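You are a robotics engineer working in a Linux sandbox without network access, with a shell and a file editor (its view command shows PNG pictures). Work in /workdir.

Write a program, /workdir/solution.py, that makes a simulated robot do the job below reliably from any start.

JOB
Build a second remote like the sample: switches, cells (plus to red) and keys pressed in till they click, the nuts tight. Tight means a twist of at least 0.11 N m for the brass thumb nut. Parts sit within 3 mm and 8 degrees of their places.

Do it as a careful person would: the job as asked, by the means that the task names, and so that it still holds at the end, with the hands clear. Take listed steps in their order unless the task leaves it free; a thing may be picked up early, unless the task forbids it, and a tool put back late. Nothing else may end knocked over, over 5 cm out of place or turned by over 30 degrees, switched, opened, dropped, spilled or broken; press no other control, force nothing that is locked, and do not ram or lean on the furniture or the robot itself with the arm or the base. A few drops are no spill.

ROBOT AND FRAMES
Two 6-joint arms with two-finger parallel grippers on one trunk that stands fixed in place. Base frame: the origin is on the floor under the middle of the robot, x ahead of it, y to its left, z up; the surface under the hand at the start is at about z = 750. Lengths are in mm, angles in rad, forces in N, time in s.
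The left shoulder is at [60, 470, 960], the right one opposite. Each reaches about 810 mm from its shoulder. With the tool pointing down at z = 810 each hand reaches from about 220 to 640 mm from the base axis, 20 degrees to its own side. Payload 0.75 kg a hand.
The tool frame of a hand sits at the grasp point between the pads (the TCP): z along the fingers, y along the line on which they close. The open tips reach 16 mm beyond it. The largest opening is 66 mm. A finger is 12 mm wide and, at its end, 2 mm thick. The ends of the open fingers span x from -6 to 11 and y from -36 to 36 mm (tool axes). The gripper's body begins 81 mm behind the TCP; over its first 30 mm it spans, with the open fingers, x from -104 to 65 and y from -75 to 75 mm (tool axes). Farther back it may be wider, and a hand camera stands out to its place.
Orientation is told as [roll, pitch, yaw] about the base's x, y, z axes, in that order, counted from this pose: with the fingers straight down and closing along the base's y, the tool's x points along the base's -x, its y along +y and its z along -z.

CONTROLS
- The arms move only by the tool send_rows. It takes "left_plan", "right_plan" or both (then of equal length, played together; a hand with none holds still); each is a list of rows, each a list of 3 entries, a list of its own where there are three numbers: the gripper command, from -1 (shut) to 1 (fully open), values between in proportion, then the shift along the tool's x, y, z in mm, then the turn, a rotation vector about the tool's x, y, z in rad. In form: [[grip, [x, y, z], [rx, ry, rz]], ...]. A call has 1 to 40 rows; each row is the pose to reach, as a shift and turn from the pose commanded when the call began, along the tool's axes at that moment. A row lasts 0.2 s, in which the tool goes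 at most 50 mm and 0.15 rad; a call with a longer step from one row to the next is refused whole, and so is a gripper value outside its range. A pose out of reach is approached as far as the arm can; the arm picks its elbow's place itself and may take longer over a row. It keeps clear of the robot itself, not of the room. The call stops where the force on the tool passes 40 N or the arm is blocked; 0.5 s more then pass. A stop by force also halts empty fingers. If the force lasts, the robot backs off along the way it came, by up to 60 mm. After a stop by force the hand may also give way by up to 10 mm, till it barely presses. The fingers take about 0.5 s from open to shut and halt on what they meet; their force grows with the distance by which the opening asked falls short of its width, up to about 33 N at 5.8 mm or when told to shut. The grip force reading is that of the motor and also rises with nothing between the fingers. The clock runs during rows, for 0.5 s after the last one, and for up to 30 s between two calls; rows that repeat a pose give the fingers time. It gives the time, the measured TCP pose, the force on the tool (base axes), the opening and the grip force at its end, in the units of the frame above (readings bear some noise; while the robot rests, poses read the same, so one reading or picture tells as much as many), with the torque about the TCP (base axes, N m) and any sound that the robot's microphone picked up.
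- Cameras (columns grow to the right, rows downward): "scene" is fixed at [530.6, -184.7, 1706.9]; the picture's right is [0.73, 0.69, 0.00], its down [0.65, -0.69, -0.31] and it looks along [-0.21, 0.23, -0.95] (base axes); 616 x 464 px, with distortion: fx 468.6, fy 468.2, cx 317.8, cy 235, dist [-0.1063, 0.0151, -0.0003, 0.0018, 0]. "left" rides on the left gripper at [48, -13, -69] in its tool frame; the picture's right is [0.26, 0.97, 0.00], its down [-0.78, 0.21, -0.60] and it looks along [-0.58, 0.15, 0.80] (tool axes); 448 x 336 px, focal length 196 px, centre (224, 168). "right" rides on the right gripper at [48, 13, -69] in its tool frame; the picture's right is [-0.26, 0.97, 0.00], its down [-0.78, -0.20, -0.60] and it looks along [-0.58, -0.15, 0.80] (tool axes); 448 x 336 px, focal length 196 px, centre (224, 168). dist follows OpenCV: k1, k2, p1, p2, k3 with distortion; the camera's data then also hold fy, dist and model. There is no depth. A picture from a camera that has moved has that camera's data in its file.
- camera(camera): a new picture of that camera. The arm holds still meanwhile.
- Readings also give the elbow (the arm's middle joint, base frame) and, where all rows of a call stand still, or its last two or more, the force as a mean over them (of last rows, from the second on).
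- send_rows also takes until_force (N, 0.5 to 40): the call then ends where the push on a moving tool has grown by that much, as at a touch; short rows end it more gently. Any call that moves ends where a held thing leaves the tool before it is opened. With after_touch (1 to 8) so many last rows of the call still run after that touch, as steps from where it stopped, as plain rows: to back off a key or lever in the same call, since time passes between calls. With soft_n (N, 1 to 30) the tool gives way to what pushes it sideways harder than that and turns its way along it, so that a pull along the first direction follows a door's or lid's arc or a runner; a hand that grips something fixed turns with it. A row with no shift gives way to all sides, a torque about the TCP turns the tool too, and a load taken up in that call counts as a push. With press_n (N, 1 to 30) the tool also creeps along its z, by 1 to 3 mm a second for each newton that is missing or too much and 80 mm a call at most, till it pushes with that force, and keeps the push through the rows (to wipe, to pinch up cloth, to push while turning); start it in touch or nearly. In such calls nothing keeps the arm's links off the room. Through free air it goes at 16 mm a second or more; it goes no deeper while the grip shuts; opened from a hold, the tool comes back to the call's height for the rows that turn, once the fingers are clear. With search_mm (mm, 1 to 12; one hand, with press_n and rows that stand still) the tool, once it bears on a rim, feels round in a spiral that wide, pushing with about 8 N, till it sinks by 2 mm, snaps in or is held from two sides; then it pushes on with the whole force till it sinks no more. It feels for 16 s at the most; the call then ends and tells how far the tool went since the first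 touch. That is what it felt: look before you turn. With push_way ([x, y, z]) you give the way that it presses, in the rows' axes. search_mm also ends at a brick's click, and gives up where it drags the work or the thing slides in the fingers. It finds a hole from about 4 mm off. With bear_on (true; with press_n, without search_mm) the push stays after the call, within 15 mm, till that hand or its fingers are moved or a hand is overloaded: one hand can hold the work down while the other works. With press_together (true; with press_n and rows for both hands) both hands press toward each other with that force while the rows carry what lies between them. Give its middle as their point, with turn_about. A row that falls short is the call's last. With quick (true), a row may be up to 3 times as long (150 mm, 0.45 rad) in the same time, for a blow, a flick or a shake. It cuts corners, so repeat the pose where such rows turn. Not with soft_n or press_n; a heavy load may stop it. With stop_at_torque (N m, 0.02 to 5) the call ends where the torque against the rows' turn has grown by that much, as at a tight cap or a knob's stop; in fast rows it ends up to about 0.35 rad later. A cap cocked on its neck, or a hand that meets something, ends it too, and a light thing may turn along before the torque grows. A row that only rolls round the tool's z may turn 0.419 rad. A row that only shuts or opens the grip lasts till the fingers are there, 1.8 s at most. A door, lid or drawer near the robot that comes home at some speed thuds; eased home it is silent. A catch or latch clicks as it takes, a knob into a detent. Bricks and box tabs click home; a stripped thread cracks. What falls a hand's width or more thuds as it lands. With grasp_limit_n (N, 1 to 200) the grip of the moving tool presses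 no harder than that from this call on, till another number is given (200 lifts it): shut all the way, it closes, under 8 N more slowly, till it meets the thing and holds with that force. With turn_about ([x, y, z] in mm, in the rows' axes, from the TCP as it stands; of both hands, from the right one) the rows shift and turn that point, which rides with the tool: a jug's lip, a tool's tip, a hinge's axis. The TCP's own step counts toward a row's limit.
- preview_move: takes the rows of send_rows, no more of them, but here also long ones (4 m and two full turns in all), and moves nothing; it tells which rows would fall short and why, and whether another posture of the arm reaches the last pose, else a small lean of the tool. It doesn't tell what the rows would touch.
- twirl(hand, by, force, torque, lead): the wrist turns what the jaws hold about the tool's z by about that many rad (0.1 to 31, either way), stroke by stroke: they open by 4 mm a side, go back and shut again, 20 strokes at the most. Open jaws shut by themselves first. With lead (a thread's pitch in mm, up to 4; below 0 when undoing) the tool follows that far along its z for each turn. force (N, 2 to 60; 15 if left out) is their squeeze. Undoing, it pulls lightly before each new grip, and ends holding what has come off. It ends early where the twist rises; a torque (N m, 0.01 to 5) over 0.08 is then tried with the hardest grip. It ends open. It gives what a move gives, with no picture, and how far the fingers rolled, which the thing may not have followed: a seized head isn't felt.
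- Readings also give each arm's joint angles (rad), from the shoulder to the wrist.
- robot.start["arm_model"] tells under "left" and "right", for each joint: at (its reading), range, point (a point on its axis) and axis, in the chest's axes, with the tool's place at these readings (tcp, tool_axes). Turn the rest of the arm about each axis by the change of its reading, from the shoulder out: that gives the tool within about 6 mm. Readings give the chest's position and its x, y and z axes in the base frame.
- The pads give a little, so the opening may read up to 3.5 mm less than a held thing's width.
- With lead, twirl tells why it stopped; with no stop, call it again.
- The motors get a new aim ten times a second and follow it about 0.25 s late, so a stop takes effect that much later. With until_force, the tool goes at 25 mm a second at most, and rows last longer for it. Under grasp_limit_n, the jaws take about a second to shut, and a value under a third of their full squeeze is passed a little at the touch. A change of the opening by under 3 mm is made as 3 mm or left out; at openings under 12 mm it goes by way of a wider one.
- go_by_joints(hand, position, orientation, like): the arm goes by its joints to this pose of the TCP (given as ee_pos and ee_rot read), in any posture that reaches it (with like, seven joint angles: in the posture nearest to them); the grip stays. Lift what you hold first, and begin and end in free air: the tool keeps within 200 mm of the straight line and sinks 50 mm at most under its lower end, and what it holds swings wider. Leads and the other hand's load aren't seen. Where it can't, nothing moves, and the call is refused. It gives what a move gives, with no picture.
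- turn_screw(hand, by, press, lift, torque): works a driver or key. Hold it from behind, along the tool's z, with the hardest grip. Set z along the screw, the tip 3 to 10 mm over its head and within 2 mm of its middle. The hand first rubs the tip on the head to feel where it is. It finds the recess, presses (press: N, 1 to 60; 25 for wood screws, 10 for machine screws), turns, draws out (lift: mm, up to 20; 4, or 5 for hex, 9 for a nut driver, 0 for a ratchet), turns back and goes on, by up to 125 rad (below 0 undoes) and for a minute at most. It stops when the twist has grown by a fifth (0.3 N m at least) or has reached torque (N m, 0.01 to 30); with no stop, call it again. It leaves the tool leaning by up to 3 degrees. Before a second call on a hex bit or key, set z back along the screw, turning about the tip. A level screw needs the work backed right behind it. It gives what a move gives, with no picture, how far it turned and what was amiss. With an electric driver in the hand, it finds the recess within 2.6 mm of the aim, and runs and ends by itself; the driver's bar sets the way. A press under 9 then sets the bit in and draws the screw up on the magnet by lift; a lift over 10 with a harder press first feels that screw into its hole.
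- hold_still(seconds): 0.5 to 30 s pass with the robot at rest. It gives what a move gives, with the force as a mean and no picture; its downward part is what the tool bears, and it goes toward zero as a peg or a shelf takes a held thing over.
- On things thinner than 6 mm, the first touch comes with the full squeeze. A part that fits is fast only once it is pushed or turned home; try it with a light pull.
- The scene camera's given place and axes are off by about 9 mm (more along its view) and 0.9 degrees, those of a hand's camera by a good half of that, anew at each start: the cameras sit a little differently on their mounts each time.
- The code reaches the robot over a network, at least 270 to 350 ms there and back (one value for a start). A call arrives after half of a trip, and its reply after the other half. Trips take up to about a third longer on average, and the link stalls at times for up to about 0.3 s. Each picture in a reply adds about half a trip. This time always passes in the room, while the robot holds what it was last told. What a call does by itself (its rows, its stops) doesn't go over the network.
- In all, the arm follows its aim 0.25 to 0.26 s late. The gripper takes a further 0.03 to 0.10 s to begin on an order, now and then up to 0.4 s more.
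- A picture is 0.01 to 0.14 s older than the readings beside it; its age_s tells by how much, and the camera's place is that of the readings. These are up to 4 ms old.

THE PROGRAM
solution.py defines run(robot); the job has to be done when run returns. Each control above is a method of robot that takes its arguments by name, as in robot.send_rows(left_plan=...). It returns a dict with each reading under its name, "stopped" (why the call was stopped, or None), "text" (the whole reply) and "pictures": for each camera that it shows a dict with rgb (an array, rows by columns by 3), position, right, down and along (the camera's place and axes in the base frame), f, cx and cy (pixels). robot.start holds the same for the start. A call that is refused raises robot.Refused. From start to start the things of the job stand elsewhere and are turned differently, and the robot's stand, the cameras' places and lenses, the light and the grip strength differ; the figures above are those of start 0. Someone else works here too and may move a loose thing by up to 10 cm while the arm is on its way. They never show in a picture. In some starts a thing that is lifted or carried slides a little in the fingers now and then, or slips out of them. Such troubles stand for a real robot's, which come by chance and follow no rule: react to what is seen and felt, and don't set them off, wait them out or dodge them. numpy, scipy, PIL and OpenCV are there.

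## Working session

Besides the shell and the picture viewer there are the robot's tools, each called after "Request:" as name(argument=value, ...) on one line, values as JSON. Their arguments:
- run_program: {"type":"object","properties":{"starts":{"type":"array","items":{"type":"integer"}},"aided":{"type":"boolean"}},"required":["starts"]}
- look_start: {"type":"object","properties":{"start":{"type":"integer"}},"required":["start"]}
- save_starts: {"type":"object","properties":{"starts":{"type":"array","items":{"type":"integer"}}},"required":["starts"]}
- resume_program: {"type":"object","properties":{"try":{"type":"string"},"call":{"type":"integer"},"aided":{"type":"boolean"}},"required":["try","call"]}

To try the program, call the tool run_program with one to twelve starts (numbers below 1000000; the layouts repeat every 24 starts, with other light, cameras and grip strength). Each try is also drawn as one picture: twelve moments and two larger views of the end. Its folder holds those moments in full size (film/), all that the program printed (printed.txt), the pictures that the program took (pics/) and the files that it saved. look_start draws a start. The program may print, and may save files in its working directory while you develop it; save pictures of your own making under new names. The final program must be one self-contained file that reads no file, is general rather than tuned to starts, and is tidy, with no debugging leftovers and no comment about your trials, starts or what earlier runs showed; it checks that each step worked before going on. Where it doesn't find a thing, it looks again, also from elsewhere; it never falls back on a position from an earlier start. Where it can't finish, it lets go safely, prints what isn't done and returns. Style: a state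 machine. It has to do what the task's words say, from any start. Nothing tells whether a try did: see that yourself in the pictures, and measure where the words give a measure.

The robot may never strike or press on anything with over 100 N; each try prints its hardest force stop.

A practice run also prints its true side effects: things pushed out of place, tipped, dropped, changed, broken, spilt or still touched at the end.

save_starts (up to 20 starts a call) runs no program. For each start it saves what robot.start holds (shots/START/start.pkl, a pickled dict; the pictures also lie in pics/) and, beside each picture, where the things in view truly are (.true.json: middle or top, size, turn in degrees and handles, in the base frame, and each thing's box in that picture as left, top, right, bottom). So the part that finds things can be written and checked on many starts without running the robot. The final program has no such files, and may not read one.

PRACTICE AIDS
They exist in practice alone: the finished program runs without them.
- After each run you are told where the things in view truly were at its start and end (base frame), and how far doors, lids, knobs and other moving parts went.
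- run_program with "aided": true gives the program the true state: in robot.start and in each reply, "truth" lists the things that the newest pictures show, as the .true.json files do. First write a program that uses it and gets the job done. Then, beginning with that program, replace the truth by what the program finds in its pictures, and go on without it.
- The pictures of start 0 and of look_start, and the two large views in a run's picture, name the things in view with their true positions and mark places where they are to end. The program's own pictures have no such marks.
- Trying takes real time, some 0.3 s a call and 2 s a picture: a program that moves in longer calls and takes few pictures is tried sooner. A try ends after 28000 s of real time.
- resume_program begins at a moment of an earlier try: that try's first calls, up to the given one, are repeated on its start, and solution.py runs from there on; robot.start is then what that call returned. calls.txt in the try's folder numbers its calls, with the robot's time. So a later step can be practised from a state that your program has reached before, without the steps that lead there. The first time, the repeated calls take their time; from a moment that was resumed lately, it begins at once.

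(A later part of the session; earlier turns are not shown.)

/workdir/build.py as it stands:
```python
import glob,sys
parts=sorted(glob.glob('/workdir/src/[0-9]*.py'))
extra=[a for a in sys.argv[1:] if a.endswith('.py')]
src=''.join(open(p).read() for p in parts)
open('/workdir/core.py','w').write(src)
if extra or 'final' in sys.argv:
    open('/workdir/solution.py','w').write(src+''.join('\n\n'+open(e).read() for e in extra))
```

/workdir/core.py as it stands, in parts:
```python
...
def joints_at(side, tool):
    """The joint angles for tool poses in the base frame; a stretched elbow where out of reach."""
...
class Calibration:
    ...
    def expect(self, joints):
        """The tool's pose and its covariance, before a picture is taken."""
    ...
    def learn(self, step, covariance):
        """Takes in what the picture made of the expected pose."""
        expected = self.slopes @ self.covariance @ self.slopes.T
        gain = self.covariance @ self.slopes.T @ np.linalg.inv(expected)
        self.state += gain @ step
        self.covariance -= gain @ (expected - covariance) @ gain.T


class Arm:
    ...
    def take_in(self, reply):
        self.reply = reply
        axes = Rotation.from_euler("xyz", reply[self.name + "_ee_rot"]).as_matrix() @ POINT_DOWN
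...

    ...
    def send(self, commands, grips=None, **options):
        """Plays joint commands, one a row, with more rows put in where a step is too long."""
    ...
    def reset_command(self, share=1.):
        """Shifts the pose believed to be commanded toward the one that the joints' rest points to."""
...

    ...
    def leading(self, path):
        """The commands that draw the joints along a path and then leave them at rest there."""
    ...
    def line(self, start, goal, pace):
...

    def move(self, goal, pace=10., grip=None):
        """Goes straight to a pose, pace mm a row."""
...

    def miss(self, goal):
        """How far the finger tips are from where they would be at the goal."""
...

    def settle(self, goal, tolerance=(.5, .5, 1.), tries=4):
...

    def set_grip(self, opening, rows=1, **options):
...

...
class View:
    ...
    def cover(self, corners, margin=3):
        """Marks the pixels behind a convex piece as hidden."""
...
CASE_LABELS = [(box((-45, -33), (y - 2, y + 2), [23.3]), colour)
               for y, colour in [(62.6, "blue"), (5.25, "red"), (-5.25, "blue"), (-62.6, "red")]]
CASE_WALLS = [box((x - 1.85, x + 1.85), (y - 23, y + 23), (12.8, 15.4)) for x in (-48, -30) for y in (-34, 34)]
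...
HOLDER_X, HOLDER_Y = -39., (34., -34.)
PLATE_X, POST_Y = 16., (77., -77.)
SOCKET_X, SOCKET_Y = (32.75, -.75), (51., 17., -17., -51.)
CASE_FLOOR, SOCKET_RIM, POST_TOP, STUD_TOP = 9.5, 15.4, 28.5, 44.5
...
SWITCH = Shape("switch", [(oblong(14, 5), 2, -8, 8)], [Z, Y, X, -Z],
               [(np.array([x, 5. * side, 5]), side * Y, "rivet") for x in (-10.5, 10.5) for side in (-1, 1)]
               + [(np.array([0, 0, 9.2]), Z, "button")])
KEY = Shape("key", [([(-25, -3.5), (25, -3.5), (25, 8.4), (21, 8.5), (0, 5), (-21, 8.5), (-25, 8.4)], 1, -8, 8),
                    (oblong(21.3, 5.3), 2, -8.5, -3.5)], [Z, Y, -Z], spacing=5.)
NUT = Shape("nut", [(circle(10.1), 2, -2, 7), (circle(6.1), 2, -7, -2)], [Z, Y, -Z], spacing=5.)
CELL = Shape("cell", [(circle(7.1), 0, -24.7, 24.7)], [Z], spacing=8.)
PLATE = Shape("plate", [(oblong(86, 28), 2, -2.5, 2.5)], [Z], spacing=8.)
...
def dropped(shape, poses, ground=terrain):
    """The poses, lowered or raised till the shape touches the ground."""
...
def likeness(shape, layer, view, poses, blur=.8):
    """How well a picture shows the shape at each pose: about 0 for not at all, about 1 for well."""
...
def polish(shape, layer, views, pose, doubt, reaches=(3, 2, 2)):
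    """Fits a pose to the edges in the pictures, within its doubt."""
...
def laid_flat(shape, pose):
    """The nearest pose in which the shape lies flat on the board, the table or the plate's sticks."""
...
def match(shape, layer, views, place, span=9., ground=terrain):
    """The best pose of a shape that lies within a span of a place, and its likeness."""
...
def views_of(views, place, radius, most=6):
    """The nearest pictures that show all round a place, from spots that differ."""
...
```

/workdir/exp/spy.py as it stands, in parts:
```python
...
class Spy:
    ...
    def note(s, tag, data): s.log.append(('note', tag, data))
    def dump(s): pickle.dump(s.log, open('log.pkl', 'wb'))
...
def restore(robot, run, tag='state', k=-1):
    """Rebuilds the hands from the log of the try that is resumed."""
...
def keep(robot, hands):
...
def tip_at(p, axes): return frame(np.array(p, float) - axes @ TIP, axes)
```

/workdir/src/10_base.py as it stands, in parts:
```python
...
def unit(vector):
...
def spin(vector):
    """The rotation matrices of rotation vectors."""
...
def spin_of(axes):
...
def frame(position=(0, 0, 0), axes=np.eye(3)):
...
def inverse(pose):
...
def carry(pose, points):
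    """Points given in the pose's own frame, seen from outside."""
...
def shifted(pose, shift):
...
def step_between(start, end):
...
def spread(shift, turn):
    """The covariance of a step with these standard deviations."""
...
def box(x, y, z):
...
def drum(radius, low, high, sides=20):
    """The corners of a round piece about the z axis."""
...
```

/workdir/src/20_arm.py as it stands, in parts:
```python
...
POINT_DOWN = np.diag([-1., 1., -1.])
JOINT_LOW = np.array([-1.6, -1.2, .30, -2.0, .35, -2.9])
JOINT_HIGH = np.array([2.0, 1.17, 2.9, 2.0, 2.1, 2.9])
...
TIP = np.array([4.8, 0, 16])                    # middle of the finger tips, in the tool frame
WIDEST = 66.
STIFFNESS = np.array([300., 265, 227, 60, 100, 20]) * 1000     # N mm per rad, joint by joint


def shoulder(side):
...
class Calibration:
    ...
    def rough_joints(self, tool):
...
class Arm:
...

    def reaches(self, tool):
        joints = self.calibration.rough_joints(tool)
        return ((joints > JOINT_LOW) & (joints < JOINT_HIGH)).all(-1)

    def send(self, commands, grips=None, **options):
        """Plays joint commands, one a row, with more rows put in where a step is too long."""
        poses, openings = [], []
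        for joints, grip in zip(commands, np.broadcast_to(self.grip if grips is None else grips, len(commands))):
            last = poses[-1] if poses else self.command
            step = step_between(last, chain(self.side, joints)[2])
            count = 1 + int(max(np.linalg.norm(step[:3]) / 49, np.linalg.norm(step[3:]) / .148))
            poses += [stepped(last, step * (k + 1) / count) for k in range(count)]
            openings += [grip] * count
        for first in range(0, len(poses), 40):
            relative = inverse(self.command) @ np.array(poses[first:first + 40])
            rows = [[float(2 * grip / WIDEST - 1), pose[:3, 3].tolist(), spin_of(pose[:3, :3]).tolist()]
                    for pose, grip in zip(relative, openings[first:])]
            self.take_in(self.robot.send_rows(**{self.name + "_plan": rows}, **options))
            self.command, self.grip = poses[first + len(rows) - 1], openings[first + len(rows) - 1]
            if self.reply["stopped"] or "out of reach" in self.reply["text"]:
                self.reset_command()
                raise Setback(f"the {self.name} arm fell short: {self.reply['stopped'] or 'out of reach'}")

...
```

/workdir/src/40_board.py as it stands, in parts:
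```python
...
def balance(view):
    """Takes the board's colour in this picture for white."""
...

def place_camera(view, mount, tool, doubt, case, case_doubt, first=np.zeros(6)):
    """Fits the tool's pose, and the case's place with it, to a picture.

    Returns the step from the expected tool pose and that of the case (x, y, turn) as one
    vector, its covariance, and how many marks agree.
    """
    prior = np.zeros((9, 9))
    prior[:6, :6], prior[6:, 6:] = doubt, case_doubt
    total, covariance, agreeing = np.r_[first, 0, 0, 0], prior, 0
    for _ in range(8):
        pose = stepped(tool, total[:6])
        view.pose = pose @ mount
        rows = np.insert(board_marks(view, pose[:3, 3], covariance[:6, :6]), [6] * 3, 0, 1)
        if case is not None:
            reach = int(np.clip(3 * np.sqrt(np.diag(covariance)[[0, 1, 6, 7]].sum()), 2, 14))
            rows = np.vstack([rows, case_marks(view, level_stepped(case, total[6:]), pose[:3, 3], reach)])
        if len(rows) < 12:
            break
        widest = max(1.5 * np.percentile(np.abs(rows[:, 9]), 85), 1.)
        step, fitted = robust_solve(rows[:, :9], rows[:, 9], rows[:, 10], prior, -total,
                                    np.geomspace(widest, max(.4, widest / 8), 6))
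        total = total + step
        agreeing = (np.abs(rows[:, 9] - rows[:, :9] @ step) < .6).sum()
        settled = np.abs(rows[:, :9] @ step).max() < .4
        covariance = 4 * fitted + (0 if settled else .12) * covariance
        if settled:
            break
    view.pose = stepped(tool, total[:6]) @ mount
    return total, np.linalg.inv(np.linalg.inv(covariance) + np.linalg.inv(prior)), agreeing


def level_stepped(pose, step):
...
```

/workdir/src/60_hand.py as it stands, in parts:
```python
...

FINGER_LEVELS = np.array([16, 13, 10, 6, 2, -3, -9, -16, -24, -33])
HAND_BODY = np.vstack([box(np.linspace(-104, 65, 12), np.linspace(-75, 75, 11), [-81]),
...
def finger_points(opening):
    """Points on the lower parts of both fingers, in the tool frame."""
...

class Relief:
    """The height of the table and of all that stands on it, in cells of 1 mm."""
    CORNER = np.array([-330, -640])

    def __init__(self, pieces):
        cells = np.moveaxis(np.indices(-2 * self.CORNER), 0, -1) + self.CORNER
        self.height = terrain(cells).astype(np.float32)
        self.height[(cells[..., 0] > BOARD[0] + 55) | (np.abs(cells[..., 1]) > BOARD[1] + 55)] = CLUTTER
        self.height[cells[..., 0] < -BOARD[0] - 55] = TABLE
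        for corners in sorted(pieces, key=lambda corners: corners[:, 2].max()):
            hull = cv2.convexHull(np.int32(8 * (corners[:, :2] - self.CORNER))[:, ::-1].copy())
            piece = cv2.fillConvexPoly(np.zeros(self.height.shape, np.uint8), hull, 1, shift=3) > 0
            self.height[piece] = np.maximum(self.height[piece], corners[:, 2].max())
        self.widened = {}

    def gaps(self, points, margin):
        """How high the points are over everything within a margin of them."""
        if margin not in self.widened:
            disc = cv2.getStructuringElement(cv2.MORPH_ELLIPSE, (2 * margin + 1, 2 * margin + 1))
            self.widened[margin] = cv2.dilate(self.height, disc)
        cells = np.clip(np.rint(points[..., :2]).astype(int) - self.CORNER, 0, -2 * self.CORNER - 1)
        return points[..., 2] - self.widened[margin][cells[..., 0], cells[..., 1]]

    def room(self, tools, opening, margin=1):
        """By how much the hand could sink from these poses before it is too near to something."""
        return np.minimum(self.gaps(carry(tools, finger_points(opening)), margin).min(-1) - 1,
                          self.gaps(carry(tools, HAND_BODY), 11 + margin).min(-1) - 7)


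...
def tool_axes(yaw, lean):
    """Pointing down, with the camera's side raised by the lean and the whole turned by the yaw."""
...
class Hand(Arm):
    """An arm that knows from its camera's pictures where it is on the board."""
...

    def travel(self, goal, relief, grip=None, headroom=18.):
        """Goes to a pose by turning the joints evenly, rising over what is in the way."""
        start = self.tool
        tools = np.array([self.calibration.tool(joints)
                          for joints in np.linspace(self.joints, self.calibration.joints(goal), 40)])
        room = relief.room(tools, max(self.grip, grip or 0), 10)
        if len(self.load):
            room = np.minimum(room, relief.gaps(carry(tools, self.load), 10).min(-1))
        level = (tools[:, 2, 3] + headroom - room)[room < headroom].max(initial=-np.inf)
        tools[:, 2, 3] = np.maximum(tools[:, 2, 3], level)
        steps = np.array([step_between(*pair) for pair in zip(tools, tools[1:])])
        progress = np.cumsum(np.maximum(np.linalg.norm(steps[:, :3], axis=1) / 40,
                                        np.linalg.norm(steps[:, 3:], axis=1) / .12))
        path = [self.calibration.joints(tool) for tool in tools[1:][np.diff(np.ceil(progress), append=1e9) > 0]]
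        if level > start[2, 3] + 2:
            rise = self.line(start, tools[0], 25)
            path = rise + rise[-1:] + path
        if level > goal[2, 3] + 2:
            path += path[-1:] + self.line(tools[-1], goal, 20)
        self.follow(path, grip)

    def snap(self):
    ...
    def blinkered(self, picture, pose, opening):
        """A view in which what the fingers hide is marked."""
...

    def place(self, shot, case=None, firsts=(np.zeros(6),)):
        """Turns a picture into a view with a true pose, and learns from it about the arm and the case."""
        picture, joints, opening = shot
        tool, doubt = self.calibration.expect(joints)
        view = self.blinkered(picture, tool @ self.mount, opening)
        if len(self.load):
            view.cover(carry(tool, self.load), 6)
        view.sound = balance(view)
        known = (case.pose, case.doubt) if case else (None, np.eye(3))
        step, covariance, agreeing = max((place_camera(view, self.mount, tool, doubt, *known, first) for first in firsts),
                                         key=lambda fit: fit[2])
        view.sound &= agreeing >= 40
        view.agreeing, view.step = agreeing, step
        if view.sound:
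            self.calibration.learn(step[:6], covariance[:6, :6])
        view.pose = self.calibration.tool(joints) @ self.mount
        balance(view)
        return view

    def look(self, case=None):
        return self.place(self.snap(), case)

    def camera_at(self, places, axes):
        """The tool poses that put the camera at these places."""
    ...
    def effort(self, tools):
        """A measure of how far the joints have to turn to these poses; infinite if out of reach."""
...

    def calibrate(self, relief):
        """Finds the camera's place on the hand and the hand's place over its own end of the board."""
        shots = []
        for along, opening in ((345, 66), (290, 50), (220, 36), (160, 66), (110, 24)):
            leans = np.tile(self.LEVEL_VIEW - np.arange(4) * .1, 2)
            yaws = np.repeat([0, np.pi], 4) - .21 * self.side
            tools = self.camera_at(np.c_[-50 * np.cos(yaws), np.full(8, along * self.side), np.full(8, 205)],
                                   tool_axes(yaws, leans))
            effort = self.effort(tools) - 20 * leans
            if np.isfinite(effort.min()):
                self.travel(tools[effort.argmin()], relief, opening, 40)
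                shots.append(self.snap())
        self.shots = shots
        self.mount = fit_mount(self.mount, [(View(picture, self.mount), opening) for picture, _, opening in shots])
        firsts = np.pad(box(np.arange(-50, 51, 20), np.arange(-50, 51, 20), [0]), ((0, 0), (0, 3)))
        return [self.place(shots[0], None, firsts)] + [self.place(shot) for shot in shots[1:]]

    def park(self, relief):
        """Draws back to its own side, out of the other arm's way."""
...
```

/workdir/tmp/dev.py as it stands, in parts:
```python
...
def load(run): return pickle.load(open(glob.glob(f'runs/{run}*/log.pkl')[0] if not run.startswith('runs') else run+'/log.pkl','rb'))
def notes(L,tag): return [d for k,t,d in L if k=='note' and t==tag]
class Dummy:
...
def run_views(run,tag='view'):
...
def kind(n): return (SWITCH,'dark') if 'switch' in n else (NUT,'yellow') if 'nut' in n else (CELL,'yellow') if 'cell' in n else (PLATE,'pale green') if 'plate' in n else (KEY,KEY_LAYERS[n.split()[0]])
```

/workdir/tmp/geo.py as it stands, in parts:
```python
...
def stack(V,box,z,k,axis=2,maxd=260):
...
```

View /workdir/tmp/a.png

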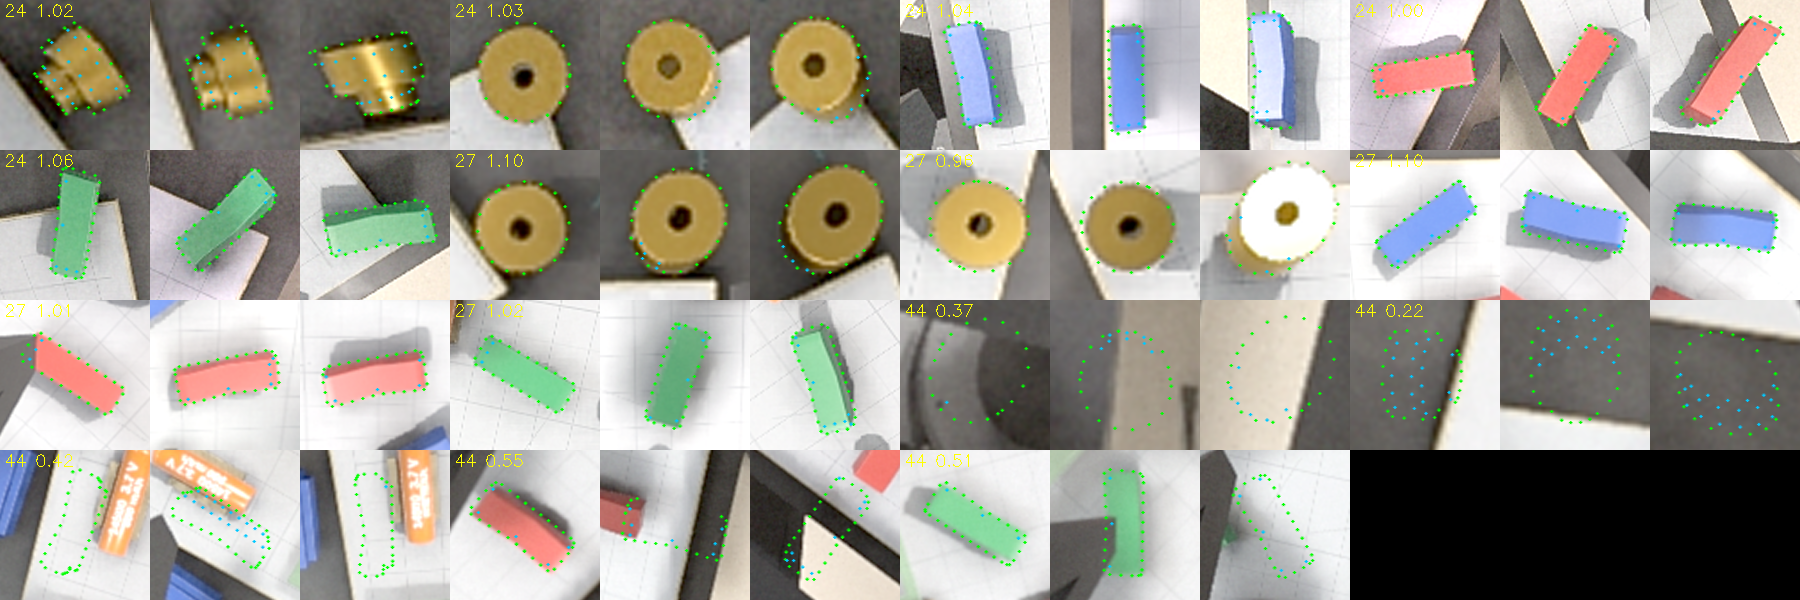

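```bash
cd /workdir; python3 - <<'E'
p='/workdir/src/60_hand.py';s=open(p).read()
a=s.index('FINGER_LEVELS =');b=s.index('class Relief')
s=s[:a]+'''HAND_BODY = np.vstack([box(np.linspace(-104, 65, 9), np.linspace(-75, 75, 8), [-81]), box((36, 60), (-20, 0, 20), [-62]),
                       box((-25, 0, 28), (-55, -30, 30, 55), [-48])])
FINGER_POINTS = np.array([(-1.2 - .35 * back + share * (12 + .53 * back), side * (.1 * back + outer * (2.2 + .31 * back)),
                           16 - back) for side in (-1, 1) for back in (0, 4, 9, 16, 26, 38, 52)
                          for share in (0, .33, .67, 1) for outer in (0, 1)])
FINGER_SPREAD = np.repeat([-Y / 2, Y / 2], len(FINGER_POINTS) // 2, 0)
CLUTTER = 35.                                   # the height allowed for whatever lies well off the board
ROBOT_STAND = box((-100, 150), (-620, 620), [835])      # in the base frame


'''+s[b:]
s=s.replace('''        return np.minimum(self.gaps(carry(tools, finger_points(opening)), margin).min(-1) - 1,
''','''        fingers = FINGER_POINTS + np.multiply.outer(opening, FINGER_SPREAD)
        return np.minimum(self.gaps(carry(tools, fingers), margin).min(-1) - 1,
''')
s=s.replace('''        tools[:, 2, 3] = np.maximum(tools[:, 2, 3], level)
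''','''        tools[:, 2, 3] = np.maximum(tools[:, 2, 3], level)
        tools[1:-1, 0, 3] += np.minimum(np.maximum(100 - self.leeway(tools), 0) * 1.5,
                                        8 * np.minimum(np.arange(40), np.arange(40)[::-1]))[1:-1]
''')
s=s.replace('''    def travel(self''','''    def leeway(self, tools):
        """How far the hand's body is from the axis of its own arm's foot."""
        foot = carry(inverse(self.calibration.board), [shoulder(self.side)])[0]
        corners = carry(tools, box((-104, -20, 65), (-75, 0, 75), (-81, -111)))
        return np.linalg.norm((corners - foot)[..., :2], axis=-1).min(-1)

    def reaches(self, tools):
        joints = self.calibration.rough_joints(tools)
        return ((joints > JOINT_LOW) & (joints < JOINT_HIGH)).all(-1) & (self.leeway(tools) > 90)

    def travel(self''')
s=s.replace('''    def calibrate(self''','''    def vantage(self, place, relief, taken=(), distance=125.):
        """A pose that shows a place from near by and from another side than the views taken; None if none."""
        axes = tool_axes(*box(np.arange(-3, 3.1, .25), (-.75, -.5, -.25, 0, .25), [0]).T[:2])
        ways = axes @ self.mount[:3, :3] @ unit(np.array([0, -.42, 1]))
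        tools = self.camera_at(place - distance * ways, axes)
        tools = shifted(tools, np.maximum(12 - relief.room(tools, WIDEST, 10), 0)[:, None] * -ways / -ways[:, 2:])
        apart = [np.linalg.norm(ways - unit(place - view.position), axis=1) for view in taken]
        cost = (.4 * self.effort(tools) - 3 * np.min([np.full(len(ways), .7)] + apart, 0)
                + np.linalg.norm((tools @ self.mount)[:, :3, 3] - place, axis=1) / 50 + 4 * np.maximum(ways[:, 2] + .75, 0))
        return tools[cost.argmin()] if np.isfinite(cost.min()) else None

    def calibrate(self''')
s=s.replace("        self.shots = shots\n","")
open(p,'w').write(s)
p='/workdir/src/20_arm.py';s=open(p).read()
a=s.index('    def reaches');b=s.index('    def send')
s=s[:a]+s[b:]
s=s.replace("JOINT_LOW = np.array([-1.6, -1.2, .30,","JOINT_LOW = np.array([-1.6, -1.2, .45,")
s=s.replace("STIFFNESS = np.array([300., 265, 227, 60, 100, 20]) * 1000     # N mm per rad, joint by joint\n","")
open(p,'w').write(s)
E
cat > src/70_plan.py <<'E'


# ---------------------------------------------------------------------------- planning grips

class Grips:
    """The ways to hold a shape: tool poses in its frame, in families that go round a closing axis.

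    Each way is (closing axis, width, middle of the faces, their half sizes, cost). The likes are
    the turns that leave the shape looking the same.
    """
    ANGLES = np.arange(72) * np.pi / 36
    DEPTHS = ((.2, 0.), (-.15, .15), (-.45, .6))     # the tips' place beyond the faces' middle, and its cost

    def __init__(self, axis, order, ways):
        self.likes = frame(axes=spin(np.outer(np.arange(order) * 2 * np.pi / order, axis)))
        tools, widths, costs = [], [], []
        for (closing, width, middle, half, cost), (depth, extra) in itertools.product(ways, self.DEPTHS):
            first = np.roll(np.abs(closing), 1)
            along = np.outer(np.cos(self.ANGLES), first) + np.outer(np.sin(self.ANGLES), np.cross(closing, first))
            axes = np.stack([np.cross(closing, along), np.tile(closing, (72, 1)), along], -1)
            tips = middle + depth * along / np.abs(along / half).max(1, keepdims=True)
            tools.append(frame(tips - axes @ TIP, axes))
            widths += [width] * 72
            costs += [cost + extra] * 72
        self.tools, self.widths, self.costs = np.concatenate(tools), np.array(widths, float), np.array(costs)

    def rate(self, hands, relief, poses, play, margin, lean_cost):
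        """For each hand, pose and grip: its cost, and the like in which it is cheapest."""
        turned = poses[:, None] @ self.likes
        down = -turned[:, :, 2, :3] @ self.tools[:, :3, 2].T
        level = np.abs(turned[:, :, 2, :3] @ self.tools[:, :3, 1].T)
        pose, like, grip = np.nonzero((down > .57) & (level < .75))
        costs = np.full((len(hands),) + down.shape, np.inf, np.float32)
        for first in range(0, len(pose), 4000):
            index = pose[first:first + 4000], like[first:first + 4000], grip[first:first + 4000]
            tools = turned[index[:2]] @ self.tools[index[2]]
            room = relief.room(tools, np.minimum(self.widths[index[2]] + play, WIDEST), margin)
            cost = np.where(room > 0, lean_cost * (1 - down[index]) + level[index], np.inf)
            for number, hand in enumerate(hands):
                costs[(number,) + index] = cost + hand.strain(tools)
        return costs.min(2), costs.argmin(2)


GRIPS = {
    SWITCH: Grips(Z, 2, [(Y, 10, (0, 0, 0), (14, 5, 8), 0.), (X, 28, (0, 0, 0), (14, 5, 8), .25)]
                  + [(side * Z, 16, (9.5, 0, 0), (3, 5, 8), 2.5) for side in (-1, 1)]),
    KEY: Grips(Z, 2, [(Y, 16, (0, 0, 1), (25, 8, 4.5), 0.), (X, 50, (0, 0, 2.5), (25, 8, 6), .25)]
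               + [(side * Z, 15, (0, 0, -1.2), (5, 5, 8), 1.5) for side in (-1, 1)]),
    NUT: Grips(Z, 24, [(Y, 20, (0, 0, 2.5), (6, 10, 4.5), 0.)]),
    CELL: Grips(X, 12, [(Y, 14, (0, 0, 0), (25, 7, 7), 0.)]),
    PLATE: Grips(Z, 2, [(Y, 56, (0, 0, -1.5), (6, 28, 5), 0.)]),
}
WIDE_PLAY, TIGHT_PLAY = 9., 4.5                 # how much wider than a part the fingers open


def rest_poses(shape, relief):
    """Poses at free spots of the board in which a part may be put down, to be taken anew."""
    spots = box(np.arange(-80, 81, 10), np.arange(-390, 391, 10), [0])
    free = [relief.gaps(spots, int(shape.radius) + margin) > -.5 for margin in (6, 14, 24)]
    liking = np.where(free[0], np.sum(free, 0) - np.abs(spots[:, :2]) @ [.002, .001], 0)
    chosen = []
    while liking.max() > 0 and len(chosen) < 12:
        chosen.append(spots[liking.argmax()])
        liking[np.linalg.norm(spots - chosen[-1], axis=1) < 55] = 0
    turns = spin(np.arange(16)[:, None] * np.pi / 8 * Z)
    axes = turns[:1 if shape is NUT else 16 if shape is CELL else 8]
    if shape in (SWITCH, KEY):
        axes = np.concatenate([axes, turns @ shape.rests[1]])
    if shape is NUT:
        axes = np.concatenate([axes, turns @ shape.rests[1]])
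    return dropped(shape, frame(np.reshape(chosen, (-1, 1, 3)), axes).reshape(-1, 4, 4))


class Plan:
    """The next move of a part: which hand takes it how, and in which pose it lets go of it."""

    def __init__(self, cost, hand, grip, width, play, goal, final):
        self.cost, self.hand, self.grip, self.width, self.play = cost, hand, grip, width, play
        self.goal, self.final = goal, final


def plan_move(shape, pose, seat, hands, relief, thorough=True):
    """The first move of the cheapest way to bring a part to its seat; None if there is no way."""
    grips = GRIPS[shape]
    wide, wide_like = grips.rate(hands, relief, pose[None], WIDE_PLAY, 2, 2.)
    tight, tight_like = grips.rate(hands, relief, pose[None], TIGHT_PLAY, 1, 2.)
    taking = np.minimum(wide, tight + .8)[:, 0] + grips.costs
    seating, seat_like = (values[:, 0] for values in grips.rate(hands, relief, seat[None], TIGHT_PLAY, 0, 12.))
    onward, staging = seating, None
    if thorough and (taking + seating).min() > 1.6 and len(rests := rest_poses(shape, relief)):
        resting, rest_like = grips.rate(hands, relief, rests, WIDE_PLAY, 3, 2.)
        families = resting.reshape(len(hands), len(rests), -1, 72)
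        drops = np.arange(-4, 5) if shape in (SWITCH, KEY, NUT) else np.zeros(1, int)
        putting = np.array([np.roll(families, -drop, -1).reshape(resting.shape) + .04 * drop ** 2 for drop in drops])
        for _ in range(3):
            worth = (resting + grips.costs + onward[:, None]).min((0, 2))
            staging = putting.min(0) + worth[:, None] + 1.2
            onward = np.minimum(seating, staging.min(1))
    total = taking + onward
    if not np.isfinite(total.min()):
        return None
    hand, grip = np.unravel_index(total.argmin(), total.shape)
    is_wide = wide[hand, 0, grip] <= tight[hand, 0, grip] + .8
    held = grips.likes[(wide_like if is_wide else tight_like)[hand, 0, grip]] @ grips.tools[grip]
    final = onward[hand, grip] == seating[hand, grip]
    if final:
        goal = seat @ grips.likes[seat_like[hand, grip]] @ grips.tools[grip]
    else:
        rest = staging[hand, :, grip].argmin()
        near = grip - grip % 72 + (grip + drops[putting[:, hand, rest, grip].argmin()]) % 72
        goal = rests[rest] @ grips.likes[rest_like[hand, rest, near]] @ grips.tools[near]
    return Plan(total.min(), hands[hand], held, grips.widths[grip], WIDE_PLAY if is_wide else TIGHT_PLAY,
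                goal @ inverse(held), final)
E
python3 - <<'E'
p='/workdir/src/60_hand.py';s=open(p).read()
a=s.index('    def reaches');b=s.index('    def travel')
s=s[:a]+'''    def strain(self, tools):
        """A cost for coming near the joints' limits or the arm's foot; infinite if out of reach."""
        joints = self.calibration.rough_joints(tools)
        spare = np.minimum(np.minimum(joints - JOINT_LOW, JOINT_HIGH - joints).min(-1), (self.leeway(tools) - 90) / 100)
        return np.where(spare > 0, np.maximum(.6 - 3 * spare, 0) + .02 * np.abs(joints[..., 5]), np.inf)

    def reaches(self, tools):
        return np.isfinite(self.strain(tools))

'''+s[b:]
open(p,'w').write(s)
E
cat > src/75_bench.py <<'E'


# ---------------------------------------------------------------------------- what stands on the bench

def place_at(x, y, z, turn=0.):
    return frame([x, y, z], spin(turn * Z))


SWITCH_SEATS = [place_at(x, y, CASE_FLOOR + 8) for y in SOCKET_Y for x in SOCKET_X]
CELL_SEATS = [place_at(HOLDER_X, y, CASE_FLOOR + 7, -np.pi / 2) for y in HOLDER_Y]
PLATE_SEAT = place_at(PLATE_X, 0, POST_TOP + 2.5, np.pi / 2)
KEY_SEATS = [place_at(PLATE_X, y, POST_TOP + 8.5) for y in SOCKET_Y]
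NUT_SEATS = [place_at(PLATE_X, y, POST_TOP + 12) for y in POST_Y]
CASE_PIECES = ([box((-55, 55), (-92, 92), [CASE_FLOOR])] + CASE_WALLS
               + [box((x - 16, x + 16), (y - 7, y + 7), [SOCKET_RIM]) for x in SOCKET_X for y in SOCKET_Y]
               + [corners * [1.8, 1, 1] - [.8 * HOLDER_X, 0, 0] for corners, _ in CASE_LABELS]
               + [drum(radius, 0, top) + [PLATE_X, y, 0] for y in POST_Y for radius, top in ((6, POST_TOP), (2.5, STUD_TOP))])
SAMPLE_PIECES = [box((-57, 57), (-94, 94), [26]), box((-14, 46), (-90, 90), [50])]


class Case:
    """The place of a remote's case on the board, and its covariance (x, y, turn)."""

    def __init__(self, pose, doubt):
        self.pose, self.doubt = pose, doubt


class Part:
    def __init__(self, shape, layer, pose):
        self.shape, self.layer, self.pose = shape, layer, pose
        self.seat = None                        # its pose in the case, once it is put there

    @property
    def place(self):
        return self.pose[:3, 3]
E
python3 build.py; cat > tmp/t12.py <<'E'
from dev import *
for run in sys.argv[1:]:
    V,T,m=run_views(run);L=load(run);st=notes(L,'state')[0];hands=[]
    for n,mo,cal,cmd in st:
        h=Hand(Dummy(L),n,cal['state'][:4]);h.mount=mo;h.calibration.__dict__.update(cal);hands.append(h)
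    parts=[]
    for t in T:
        p=np.array(t['centre'])-m;shape,layer=kind(t['name'])
        P,sc=match(shape,layer,views_of(V,p,min(shape.radius,40),5),p);parts.append(Part(shape,layer,P))
    pickle.dump([(p.shape.name,p.layer,p.pose) for p in parts],open(f'tmp/parts_{run}.pkl','wb'))
    case=place_at(9.25,.2,0)
    fixed=[carry(case,c) for c in CASE_PIECES]+[carry(place_at(10,330,0),c) for c in SAMPLE_PIECES]+[carry(inverse(hands[0].calibration.board),ROBOT_STAND)]
    for p in parts:
        t0=time.time();R=Relief(fixed+[carry(q.pose,q.shape.corners) for q in parts if q is not p])
        seat=case@{SWITCH:SWITCH_SEATS[6],KEY:KEY_SEATS[3],NUT:NUT_SEATS[1],CELL:CELL_SEATS[1],PLATE:PLATE_SEAT}[p.shape]
        pl=plan_move(p.shape,p.pose,seat,hands,R)
        lean=lambda T:round(np.degrees(np.arccos(-T[2,2]))*np.sign(T[2,0]))
        print(p.shape.name,p.place.round(),p.pose[2,:3].round(1),*(('%.1f'%pl.cost,pl.hand.name,pl.width,pl.play,pl.final,lean(p.pose@pl.grip),lean(pl.goal@pl.grip),pl.goal[:3,3].round(),pl.goal[2,:3].round(2)) if pl else ['NONE']),'%.1fs'%(time.time()-t0))
E
OMP_NUM_THREADS=1 python3 tmp/t12.py 007_start24 007_start27
```

```text
plate [  60. -220.   11.] [0. 0. 1.] 1.4 left 56.0 9.0 True 20 20 [25.  0. 31.] [-0.  0.  1.] 0.1s
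switch [ -88. -125.    5.] [ 0. -1.  0.] 3.1 right 28.0 9.0 False 25 -50 [ -10. -140.    8.] [-0.   -0.26  0.97] 1.4s
switch [-120.  -82.   -4.] [-0.  1.  0.] 2.9 left 28.0 9.0 False -30 45 [ -10. -140.    8.] [0.   0.26 0.97] 1.4s
switch [ 98. 126.   5.] [0. 1. 0.] 2.9 left 28.0 9.0 False 25 -55 [-80. -60.   8.] [0.   0.17 0.98] 1.4s
switch [-24. 169.   5.] [-0.  1.  0.] 3.7 left 28.0 9.0 False 15 -55 [-80. -60.   8.] [0.   0.34 0.94] 1.4s
switch [98. 10.  5.] [-0.  1.  0.] 2.9 left 28.0 9.0 False 25 -55 [-80. -60.   8.] [0.   0.17 0.98] 1.4s
switch [ 77. 193.   5.] [0. 1. 0.] 4.3 left 28.0 9.0 False 0 0 [-10. 130.   5.] [0. 1. 0.] 1.5s
switch [-121.  110.   -1.] [-0. -0.  1.] 0.2 left 10.0 9.0 True 5 5 [ 42. -51.  18.] [-0. -0.  1.] 0.1s
switch [ 32. 122.   5.] [-0.  1.  0.] 2.9 left 28.0 9.0 False 25 -55 [-80. -60.   8.] [0.   0.17 0.98] 1.4s
cell [  65. -363.    7.] [-0.  0.  1.] 1.4 right 14.0 9.0 False 0 0 [ -20. -150.    7.] [0. 0. 1.] 1.3s
cell [  16. -363.    7.] [-0.  -0.1  1. ] 1.5 right 14.0 9.0 False -7 0 [ -20. -150.    7.] [0. 0. 1.] 1.3s
nut [ -13. -431.    1.] [-1.  -0.1 -0. ] 2.9 right 20.0 9.0 False 21 -55 [-81. -60.   7.] [-0.26  0.    0.97] 2.0s
nut [  98. -417.    7.] [ 0. -0.  1.] 0.7 right 20.0 9.0 True 15 15 [ 25. -77.  40.] [ 0. -0.  1.] 0.1s
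key [ -95. -180.    9.] [ 0. -0.  1.] 0.0 left 16.0 9.0 True 0 0 [ 25. -51.  37.] [0. 0. 1.] 0.1s
key [ -95. -331.    9.] [-0.  0.  1.] 1.2 right 16.0 9.0 False 0 0 [ -20. -150.    8.] [0. 0. 1.] 1.6s
key [ -83. -412.    9.] [-0. -0.  1.] 1.2 right 16.0 9.0 False 0 0 [ -20. -150.    8.] [0. 0. 1.] 1.5s
plate [  60. -220.   11.] [-0.  0.  1.] 2.1 left 56.0 9.0 True 25 25 [25.  0. 31.] [ 0. -0.  1.] 3.8s
switch [134. -23.  -4.] [-0.  1. -0.] 3.1 left 28.0 9.0 False -25 45 [-80. -20.   8.] [0.   0.34 0.94] 1.4s
switch [-100.  -86.    5.] [0.  1.  0.1] 4.3 left 28.0 9.0 False 3 0 [-60. 180.   5.] [0. 1. 0.] 1.4s
switch [ 13. 129.   5.] [ 0.  1. -0.] 2.9 left 28.0 9.0 False 25 -55 [ -70. -120.    8.] [0.   0.17 0.98] 1.4s
switch [-99.  32.   5.] [ 0. -1.  0.] 3.1 left 28.0 9.0 False -40 45 [-80.  -0.   8.] [ 0.   -0.09  1.  ] 1.4s
switch [-105.  215.    5.] [0. 1. 0.] 2.9 left 28.0 9.0 False 38 -45 [ -70. -120.    8.] [0.   0.09 1.  ] 1.5s
switch [-94. 121.   5.] [-0.  1.  0.] 2.9 left 28.0 9.0 False 40 -45 [ -70. -120.    8.] [0.   0.09 1.  ] 1.4s
switch [-45. 127.   5.] [-0.  1.  0.] 2.9 left 28.0 9.0 False 25 -55 [ -70. -120.    8.] [0.   0.17 0.98] 1.4s
switch [-80. 259.   5.] [0. 1. 0.] 3.0 left 28.0 9.0 False 20 -55 [ -70. -120.    8.] [0.   0.26 0.97] 1.4s
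cell [  65. -365.    7.] [-0.  -0.1  1. ] 1.8 right 14.0 9.0 False 6 5 [ -70. -270.    7.] [-0.  0.  1.] 1.3s
cell [  17. -365.    7.] [-0.  0.  1.] 1.8 right 14.0 9.0 False 3 0 [ -70. -270.    7.] [0. 0. 1.] 1.3s
nut [ 117. -409.   -2.] [0. 0. 1.] 1.5 right 20.0 9.0 False -15 -15 [ -60. -250.    7.] [ 0. -0.  1.] 1.9s
nut [ -93. -325.    7.] [-0. -0.  1.] 0.8 left 20.0 9.0 True 15 15 [ 25. -77.  40.] [-0. -0.  1.] 0.1s
key [ -74. -178.    8.] [ 0. -0.  1.] 0.0 left 16.0 9.0 True 0 0 [ 25. -51.  37.] [0. 0. 1.] 0.1s
key [ -23. -157.    8.] [-0. -0.  1.] 0.0 left 16.0 9.0 True 0 0 [ 25. -51.  37.] [0. 0. 1.] 0.1s
key [ -35. -339.    8.] [ 0. -0.  1.] 1.4 right 16.0 9.0 False 0 0 [ -80. -260.    8.] [0. 0. 1.] 1.4s
```

```bash
cd /workdir; python3 - <<'E'
p='/workdir/src/70_plan.py';s=open(p).read()
s=s.replace("(down > .57)","(down > .62)");open(p,'w').write(s)
p='/workdir/src/60_hand.py';s=open(p).read()
a=s.index('    def place(self');b=s.index('    def look(')
s=s[:a]+'''    def place(self, shot, case=None, firsts=(np.zeros(6),)):
        """Turns a picture into a view with a true pose, and learns from it about the arm and the case."""
        picture, joints, opening = shot
        tool, doubt = self.calibration.expect(joints)
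        view = self.blinkered(picture, tool @ self.mount, opening)
        free = view.free.copy()
        if len(self.load):
            view.cover(carry(tool, self.load), 6)
        balance(view)
        step, covariance, agreeing = max((place_camera(view, self.mount, tool, doubt, case, first) for first in firsts),
                                         key=lambda fit: sum(fit[2]))
        view.board_marks, view.case_marks = agreeing
        if sum(agreeing) >= 40:
            self.calibration.learn(step[:6], covariance[:6, :6])
        if view.case_marks >= 25:
            case[:] = level_stepped(case, step[6:])
        view.pose, view.free, view.step = self.calibration.tool(joints) @ self.mount, free, step
        balance(view)
        return view

'''+s[b:]
open(p,'w').write(s)
p='/workdir/src/40_board.py';s=open(p).read()
s=s.replace("def place_camera(view, mount, tool, doubt, case, case_doubt, first=np.zeros(6)):","def place_camera(view, mount, tool, doubt, case, first):")
s=s.replace("doubt, case_doubt\n","doubt, np.diag([1., 1., .01]) ** 2\n")
s=s.replace("vector, its covariance, and how many marks agree.","vector, its covariance, and how many marks agree on the board and on the case.")
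s=s.replace("np.r_[first, 0, 0, 0], prior, 0","np.r_[first, 0, 0, 0], prior, (0, 0)")
s=s.replace('''        agreeing = (np.abs(rows[:, 9] - rows[:, :9] @ step) < .6).sum()
''','''        fits, on_case = np.abs(rows[:, 9] - rows[:, :9] @ step) < .6, rows[:, 6:9].any(1)
        agreeing = (fits & ~on_case).sum(), (fits & on_case).sum()
''')
open(p,'w').write(s)
p='/workdir/src/75_bench.py';s=open(p).read()
a=s.index('class Case:');b=s.index('class Part:')
s=s[:a]+s[b:];open(p,'w').write(s)
E
cat > exp/e3.py <<'E'
SHAPES = {s.name: s for s in (SWITCH, KEY, NUT, CELL, PLATE)}
def sounds(r): return [l for l in r['text'].split('\n') if not l.startswith(('t:', 'left_', 'right_', 'chest', 'left joints', 'right joints'))]
class B:
    def __init__(s, robot, hands, parts):
        s.robot, s.hands, s.parts = robot, hands, parts
        s.case = place_at(9.25, .2, 0); s.active = None
    def relief(s, without=None):
        fixed = [carry(s.case, c) for c in CASE_PIECES] + [carry(place_at(10, 330, 0), c) for c in SAMPLE_PIECES] + [carry(inverse(s.hands[0].calibration.board), ROBOT_STAND)]
        return Relief(fixed + [carry(q.pose, q.shape.corners) for q in s.parts if q is not without])
    def use(s, h):
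        if s.active not in (None, h): s.active.park(s.relief())
        s.active = h
    def look(s, h, tag, part=None):
        shot = h.snap(); v = h.place(shot, s.case)
        s.robot.note('look', dict(tag=tag, hand=h.name, shot=shot, pose=v.pose, case=s.case.copy(), marks=(v.board_marks, v.case_marks), step=v.step, part=part and (part.shape.name, part.layer, part.pose), n=s.robot.n))
        return v
    def inspect(s, h, part, n=2):
        s.use(h); vs = []
        for _ in range(n):
            h.travel(h.vantage(part.place, s.relief(), vs), s.relief(), 66); vs.append(s.look(h, 'inspect', part))
        P, sc = match(part.shape, part.layer, vs, part.place, 6.)
        print(' inspect', P[:3, 3], P[:3, 3] - part.place, P[2, :3], '%.2f' % sc); part.pose = P; part.views = vs
    def take(s, part, plan):
        h = plan.hand; s.use(h)
        tool = part.pose @ plan.grip; up = unit(Z - tool[2, 1] * tool[:3, 1])
        h.travel(shifted(tool, 20 * up), s.relief(), min(plan.width + plan.play, 66))
        v = s.look(h, 'hover', part); old = part.pose
        part.pose = polish(part.shape, part.layer, part.views + [v, v], part.pose, spread(.7, .02))
        tool = part.pose @ plan.grip
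        h.move(shifted(tool, 6 * up), 7); m1 = h.miss(shifted(tool, 6 * up))
        h.move(tool, 3); m2 = h.miss(tool); h.settle(tool, (.7, .7, .8), 2); m3 = h.miss(tool)
        h.set_grip(0, 4)
        held = inverse(h.tool) @ part.pose; held[1, 3] = (inverse(plan.grip))[1, 3]
        print(' take', part.place - old[:3, 3], 'miss', m1, m2, m3, 'width', h.opening, h.reply[h.name + '_grasp_force'], h.force)
        s.held = held; h.load = carry(held, part.shape.corners)
        h.move(shifted(h.tool, 25 * up), 8)
    def in_hand(s, h, part, v):
        tool = h.tool; A = np.kron(np.eye(2), tool[:3, :3])
        P = polish(part.shape, part.layer, [v], tool @ s.held, A @ spread([1.5, .3, 1], [.02, .06, .02]) @ A.T, (5, 3, 2))
        new = inverse(tool) @ P; d = step_between(s.held, new)
        print(' in hand', d[:3], np.degrees(d[3:]), '%.2f' % likeness(part.shape, part.layer, v, P[None])[0], 'marks', v.board_marks, v.case_marks, v.step[:3], s.case[:2, 3])
        s.robot.note('held', (len([1 for k in s.robot.log if k[1] == 'look']) - 1, tool @ s.held, P))
        s.held = new; part.pose = P
    def put(s, part, plan):
        h = plan.hand; R = s.relief(part)
        h.travel(shifted(plan.goal @ inverse(s.held), 15 * Z), R); s.in_hand(h, part, s.look(h, 'put'))
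        goal = dropped(part.shape, plan.goal) @ inverse(s.held)
        h.move(shifted(goal, 4 * Z), 6); h.move(goal, 2); print(' put', h.miss(goal), h.force)
        part.pose = laid_flat(part.shape, h.tool @ s.held)
        h.set_grip(min(plan.width + plan.play, 66), 3); h.load = np.zeros((0, 3)); snd = sounds(h.reply)
        h.move(shifted(h.tool, 25 * Z), 8)
        if snd: print(snd)
    def align(s, part, plan, seat, entry, off=(0, 0, 0)):
        h = plan.hand; R = s.relief(part); like = inverse(s.case @ seat) @ plan.goal
        goal = lambda dz: shifted(s.case @ seat @ like @ inverse(s.held), dz * Z + off)
        h.travel(goal(entry + 10), R); s.in_hand(h, part, s.look(h, 'seat0'))
        h.move(goal(entry + 2.5), 3); s.in_hand(h, part, s.look(h, 'seat1'))
        ms = [h.miss(goal(entry + 2.5))]
        for k in range(4):
            if np.abs(ms[-1][:2]).max() < .35: break
            h.move(goal(entry + 2.5)); ms.append(h.miss(goal(entry + 2.5)))
        print(' align', np.array(ms).round(1).tolist())
        return goal
    def report(s, h, goal, tag):
        print('  ', tag, 'off', -h.miss(goal(0)), 'F', h.force, 'w', h.opening, sounds(h.reply))
    def special(s, h, rows, **kw):
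        h.take_in(s.robot.send_rows(**{h.name + '_plan': [[2 * h.grip / 66 - 1, [0, 0, 0], [0, 0, 0]]] * rows}, **kw))
    def release(s, h, width):
        h.send([joints_at(h.side, h.command)] * 3, width); h.load = np.zeros((0, 3))
def load_parts(run): return [Part(SHAPES[n], l, P) for n, l, P in pickle.load(open(f'/workdir/tmp/parts_{run}.pkl', 'rb'))]
E
cat > exp/e3m.py <<'E'
def main(robot):
    hands, L = restore(robot, '007_start24')
    parts = load_parts('007_start24') + [Part(KEY, 'dark', dropped(KEY, place_at(-52, -133, 0, 1.2)))]
    b = B(robot, hands, parts)
    for idx, seat, off in ((7, SWITCH_SEATS[1], (0, 0, 0)), (8, SWITCH_SEATS[2], (0, 0, 0))):
        part = parts[idx]
        for k in range(3):
            b.inspect(hands[0], part)
            plan = plan_move(part.shape, part.pose, b.case @ seat, hands[:1], b.relief(part)); h = plan.hand
            print('plan', '%.1f' % plan.cost, plan.width, plan.final, robot.n)
            b.take(part, plan)
            if not plan.final: b.put(part, plan); continue
            goal = b.align(part, plan, seat, 5.9, off)
            for dz in (5, 3.5, 2, 0):
                h.send(h.leading(h.line(h.tool, goal(dz), 2))[:-1]); b.report(h, goal, dz)
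            b.look(h, 'down')
            for F in (5, 10, 15, 22):
                b.special(h, 5, press_n=F, push_way=(h.tool[:3, :3].T @ -Z).tolist()); b.report(h, goal, ('press', F))
                if 'click' in h.reply['text']: break
            b.look(h, 'pressed')
            b.release(h, 16); b.report(h, goal, 'released')
            h.send([joints_at(h.side, shifted(h.command, 30 * Z))]); h.reset_command()
            part.pose = b.case @ seat; b.look(h, 'after', part)
            print([(t['centre'], t['tilt']) for t in robot.log[-2][2]['truth'] if 'switch' in t['name'] and t['centre'][2] > 770])
            break
    keep(robot, hands)
E
python3 build.py exp/spy.py exp/e3.py exp/e3m.py; cat > tmp/t13.py <<'E'
from dev import *
V,T,m=run_views('007_start24')
print(match(KEY,'dark',views_of(V,np.array([-52,-133,8.]),30,5),np.array([-52,-133,8.]),25))
E
OMP_NUM_THREADS=1 python3 tmp/t13.py
```

```text
(array([[  -0.93,   -0.38,   -0.  ,  -18.58],
       [   0.38,   -0.93,    0.  , -129.85],
       [  -0.  ,    0.  ,    1.  ,    8.47],
       [   0.  ,    0.  ,    0.  ,    1.  ]]), np.float64(0.7390161896070705))
```

```bash
cd /workdir; sed -i 's/place_at(-52, -133, 0, 1.2)/place_at(-18.6, -129.9, 0, -.39)/' exp/e3m.py; python3 build.py exp/spy.py exp/e3.py exp/e3m.py
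```

```text
(no output)
```

Request:
resume_program(try="007_start24", call=87, aided=true)

```text
start 24: the program ran to its end; ended at 200 s after 3 calls; force stops 0; side effects: none; picture: runs/009_start24/film.png
truly, at the start (base frame, mm): clear key plate middle [434.0, -70.0, 770.0], turned -90.0 degrees; key switch middle [286.0, 24.0, 764.0], turned 84.0 degrees; key switch middle [255.0, 68.0, 755.0], turned 164.0 degrees; key switch middle [472.0, 275.0, 764.0], turned 28.0 degrees; key switch middle [350.0, 320.0, 764.0], turned -63.0 degrees; key switch middle [473.0, 160.0, 764.0], turned -38.0 degrees; key switch middle [450.0, 343.0, 764.0], turned -15.0 degrees; key switch middle [253.0, 259.0, 759.0], turned 174.0 degrees; key switch middle [407.0, 272.0, 764.0], turned 160.0 degrees; orange cell middle [439.0, -215.0, 766.0], turned -90.0 degrees; orange cell middle [391.0, -215.0, 766.0], turned -90.0 degrees; brass thumb nut middle [361.0, -282.0, 760.0], turned -1.0 degrees; brass thumb nut middle [472.0, -267.0, 766.0], turned -160.0 degrees; blue rocker key middle [279.0, -30.0, 768.0], turned 1.0 degrees; red rocker key middle [279.0, -181.0, 768.0], turned -55.0 degrees; green rocker key middle [291.0, -262.0, 768.0], turned 156.0 degrees
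truly, at the end (base frame, mm): clear key plate middle [434.0, -70.0, 770.0], turned -90.0 degrees; key switch middle [286.0, 24.0, 764.0], turned 84.0 degrees; key switch middle [255.0, 68.0, 755.0], turned 164.0 degrees; key switch middle [472.0, 275.0, 764.0], turned 28.0 degrees; key switch middle [350.0, 320.0, 764.0], turned -63.0 degrees; key switch middle [473.0, 160.0, 764.0], turned -38.0 degrees; key switch middle [450.0, 343.0, 764.0], turned -15.0 degrees; key switch middle [253.0, 259.0, 759.0], turned 174.0 degrees; key switch middle [407.0, 272.0, 764.0], turned 160.0 degrees; orange cell middle [439.0, -215.0, 766.0], turned -90.0 degrees; orange cell middle [391.0, -215.0, 766.0], turned -90.0 degrees; brass thumb nut middle [361.0, -282.0, 760.0], turned -1.0 degrees; brass thumb nut middle [472.0, -267.0, 766.0], turned -160.0 degrees; blue rocker key middle [279.0, -30.0, 768.0], turned 1.0 degrees; red rocker key middle [279.0, -181.0, 768.0], turned -55.0 degrees; green rocker key middle [291.0, -262.0, 768.0], turned 156.0 degrees
Traceback (most recent call last):
  File "solution.py", line 1255, in run
    try: main(spy)
         ~~~~^^^^^
  File "solution.py", line 1355, in main
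    b.inspect(hands[0], part)
    ~~~~~~~~~^^^^^^^^^^^^^^^^
  File "solution.py", line 1295, in inspect
    h.travel(h.vantage(part.place, s.relief(), vs), s.relief(), 66); vs.append(s.look(h, 'inspect', part))
    ~~~~~~~~^^^^^^^^^^^^^^^^^^^^^^^^^^^^^^^^^^^^^^^^^^^^^^^^^^^^^^^
  File "solution.py", line 993, in travel
    self.follow(path, grip)
    ~~~~~~~~~~~^^^^^^^^^^^^
  File "solution.py", line 264, in follow
    self.send(self.leading(path), grip)
    ~~~~~~~~~^^^^^^^^^^^^^^^^^^^^^^^^^^
  File "solution.py", line 254, in send
    raise Setback(f"the {self.name} arm fell short: {self.reply['stopped'] or 'out of reach'}")
<run_path>.Setback: the left arm fell short: out of reach
```

```bash
cd /workdir; python3 - <<'E'
import sys;sys.path.insert(0,'tmp')
from dev import *
L=load('009')
for k,kw,r in L:
    if k=='send_rows': print(len(kw['left_plan']),r['left_joint angles'],r['left_ee_pos'],r['left_ee_rot'],[l for l in r['text'].split('\n') if 'reach' in l])
E
```

```text
13 [0.63, 0.318, 0.0, 2.133, 0.211, 0.904, 0.494] [284.7, 265.5, 802.3] [-0.014, 0.258, 0.01] []
18 [1.147, 0.279, 0.0, 2.211, -0.471, 0.995, 2.484] [240.2, 256.2, 816.4] [0.01, -0.482, 1.005] ["left hand out of reach, approached as far as the arm can: row 15 (row 15: the arm would meet the robot's body; short by 3.0 mm and 0.0 rad)"]
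```

```bash
cd /workdir; cat > exp/e4.py <<'E'
def main(robot):
    hands, L = restore(robot, '007_start24')
    h = hands[0]; rs = np.random.default_rng(1); n = 0
    while n < 420:
        ax = tool_axes(rs.uniform(-3, 3), rs.uniform(-.9, .65)) @ spin(X * rs.normal(0, .15)); y = rs.uniform(130, 300) if n % 3 else rs.uniform(330, 620)
        z = rs.uniform(750, 830) if n % 3 else rs.uniform(750, 900)
        Ts = np.array([tip_at([x, y, z + dz], ax) for x, dz in ((330, 100), (330, 0), (130, 0))]); q = joints_at(1, Ts)
        if not ((q[:2] > JOINT_LOW) & (q[:2] < JOINT_HIGH)).all() or np.abs(np.diff(q[:, 5])).max() > 2 or q[2, 4] < .3: continue
        rel = inverse(h.command) @ Ts; n += 1
        try: r = robot._r.preview_move(left_plan=[[0, p[:3, 3].tolist(), spin_of(p[:3, :3]).tolist()] for p in rel])
        except robot.Refused as e: continue
        robot.note('pv', (Ts[2], r['text']))
E
python3 build.py exp/spy.py exp/e4.py
```

```text
(no output)
```

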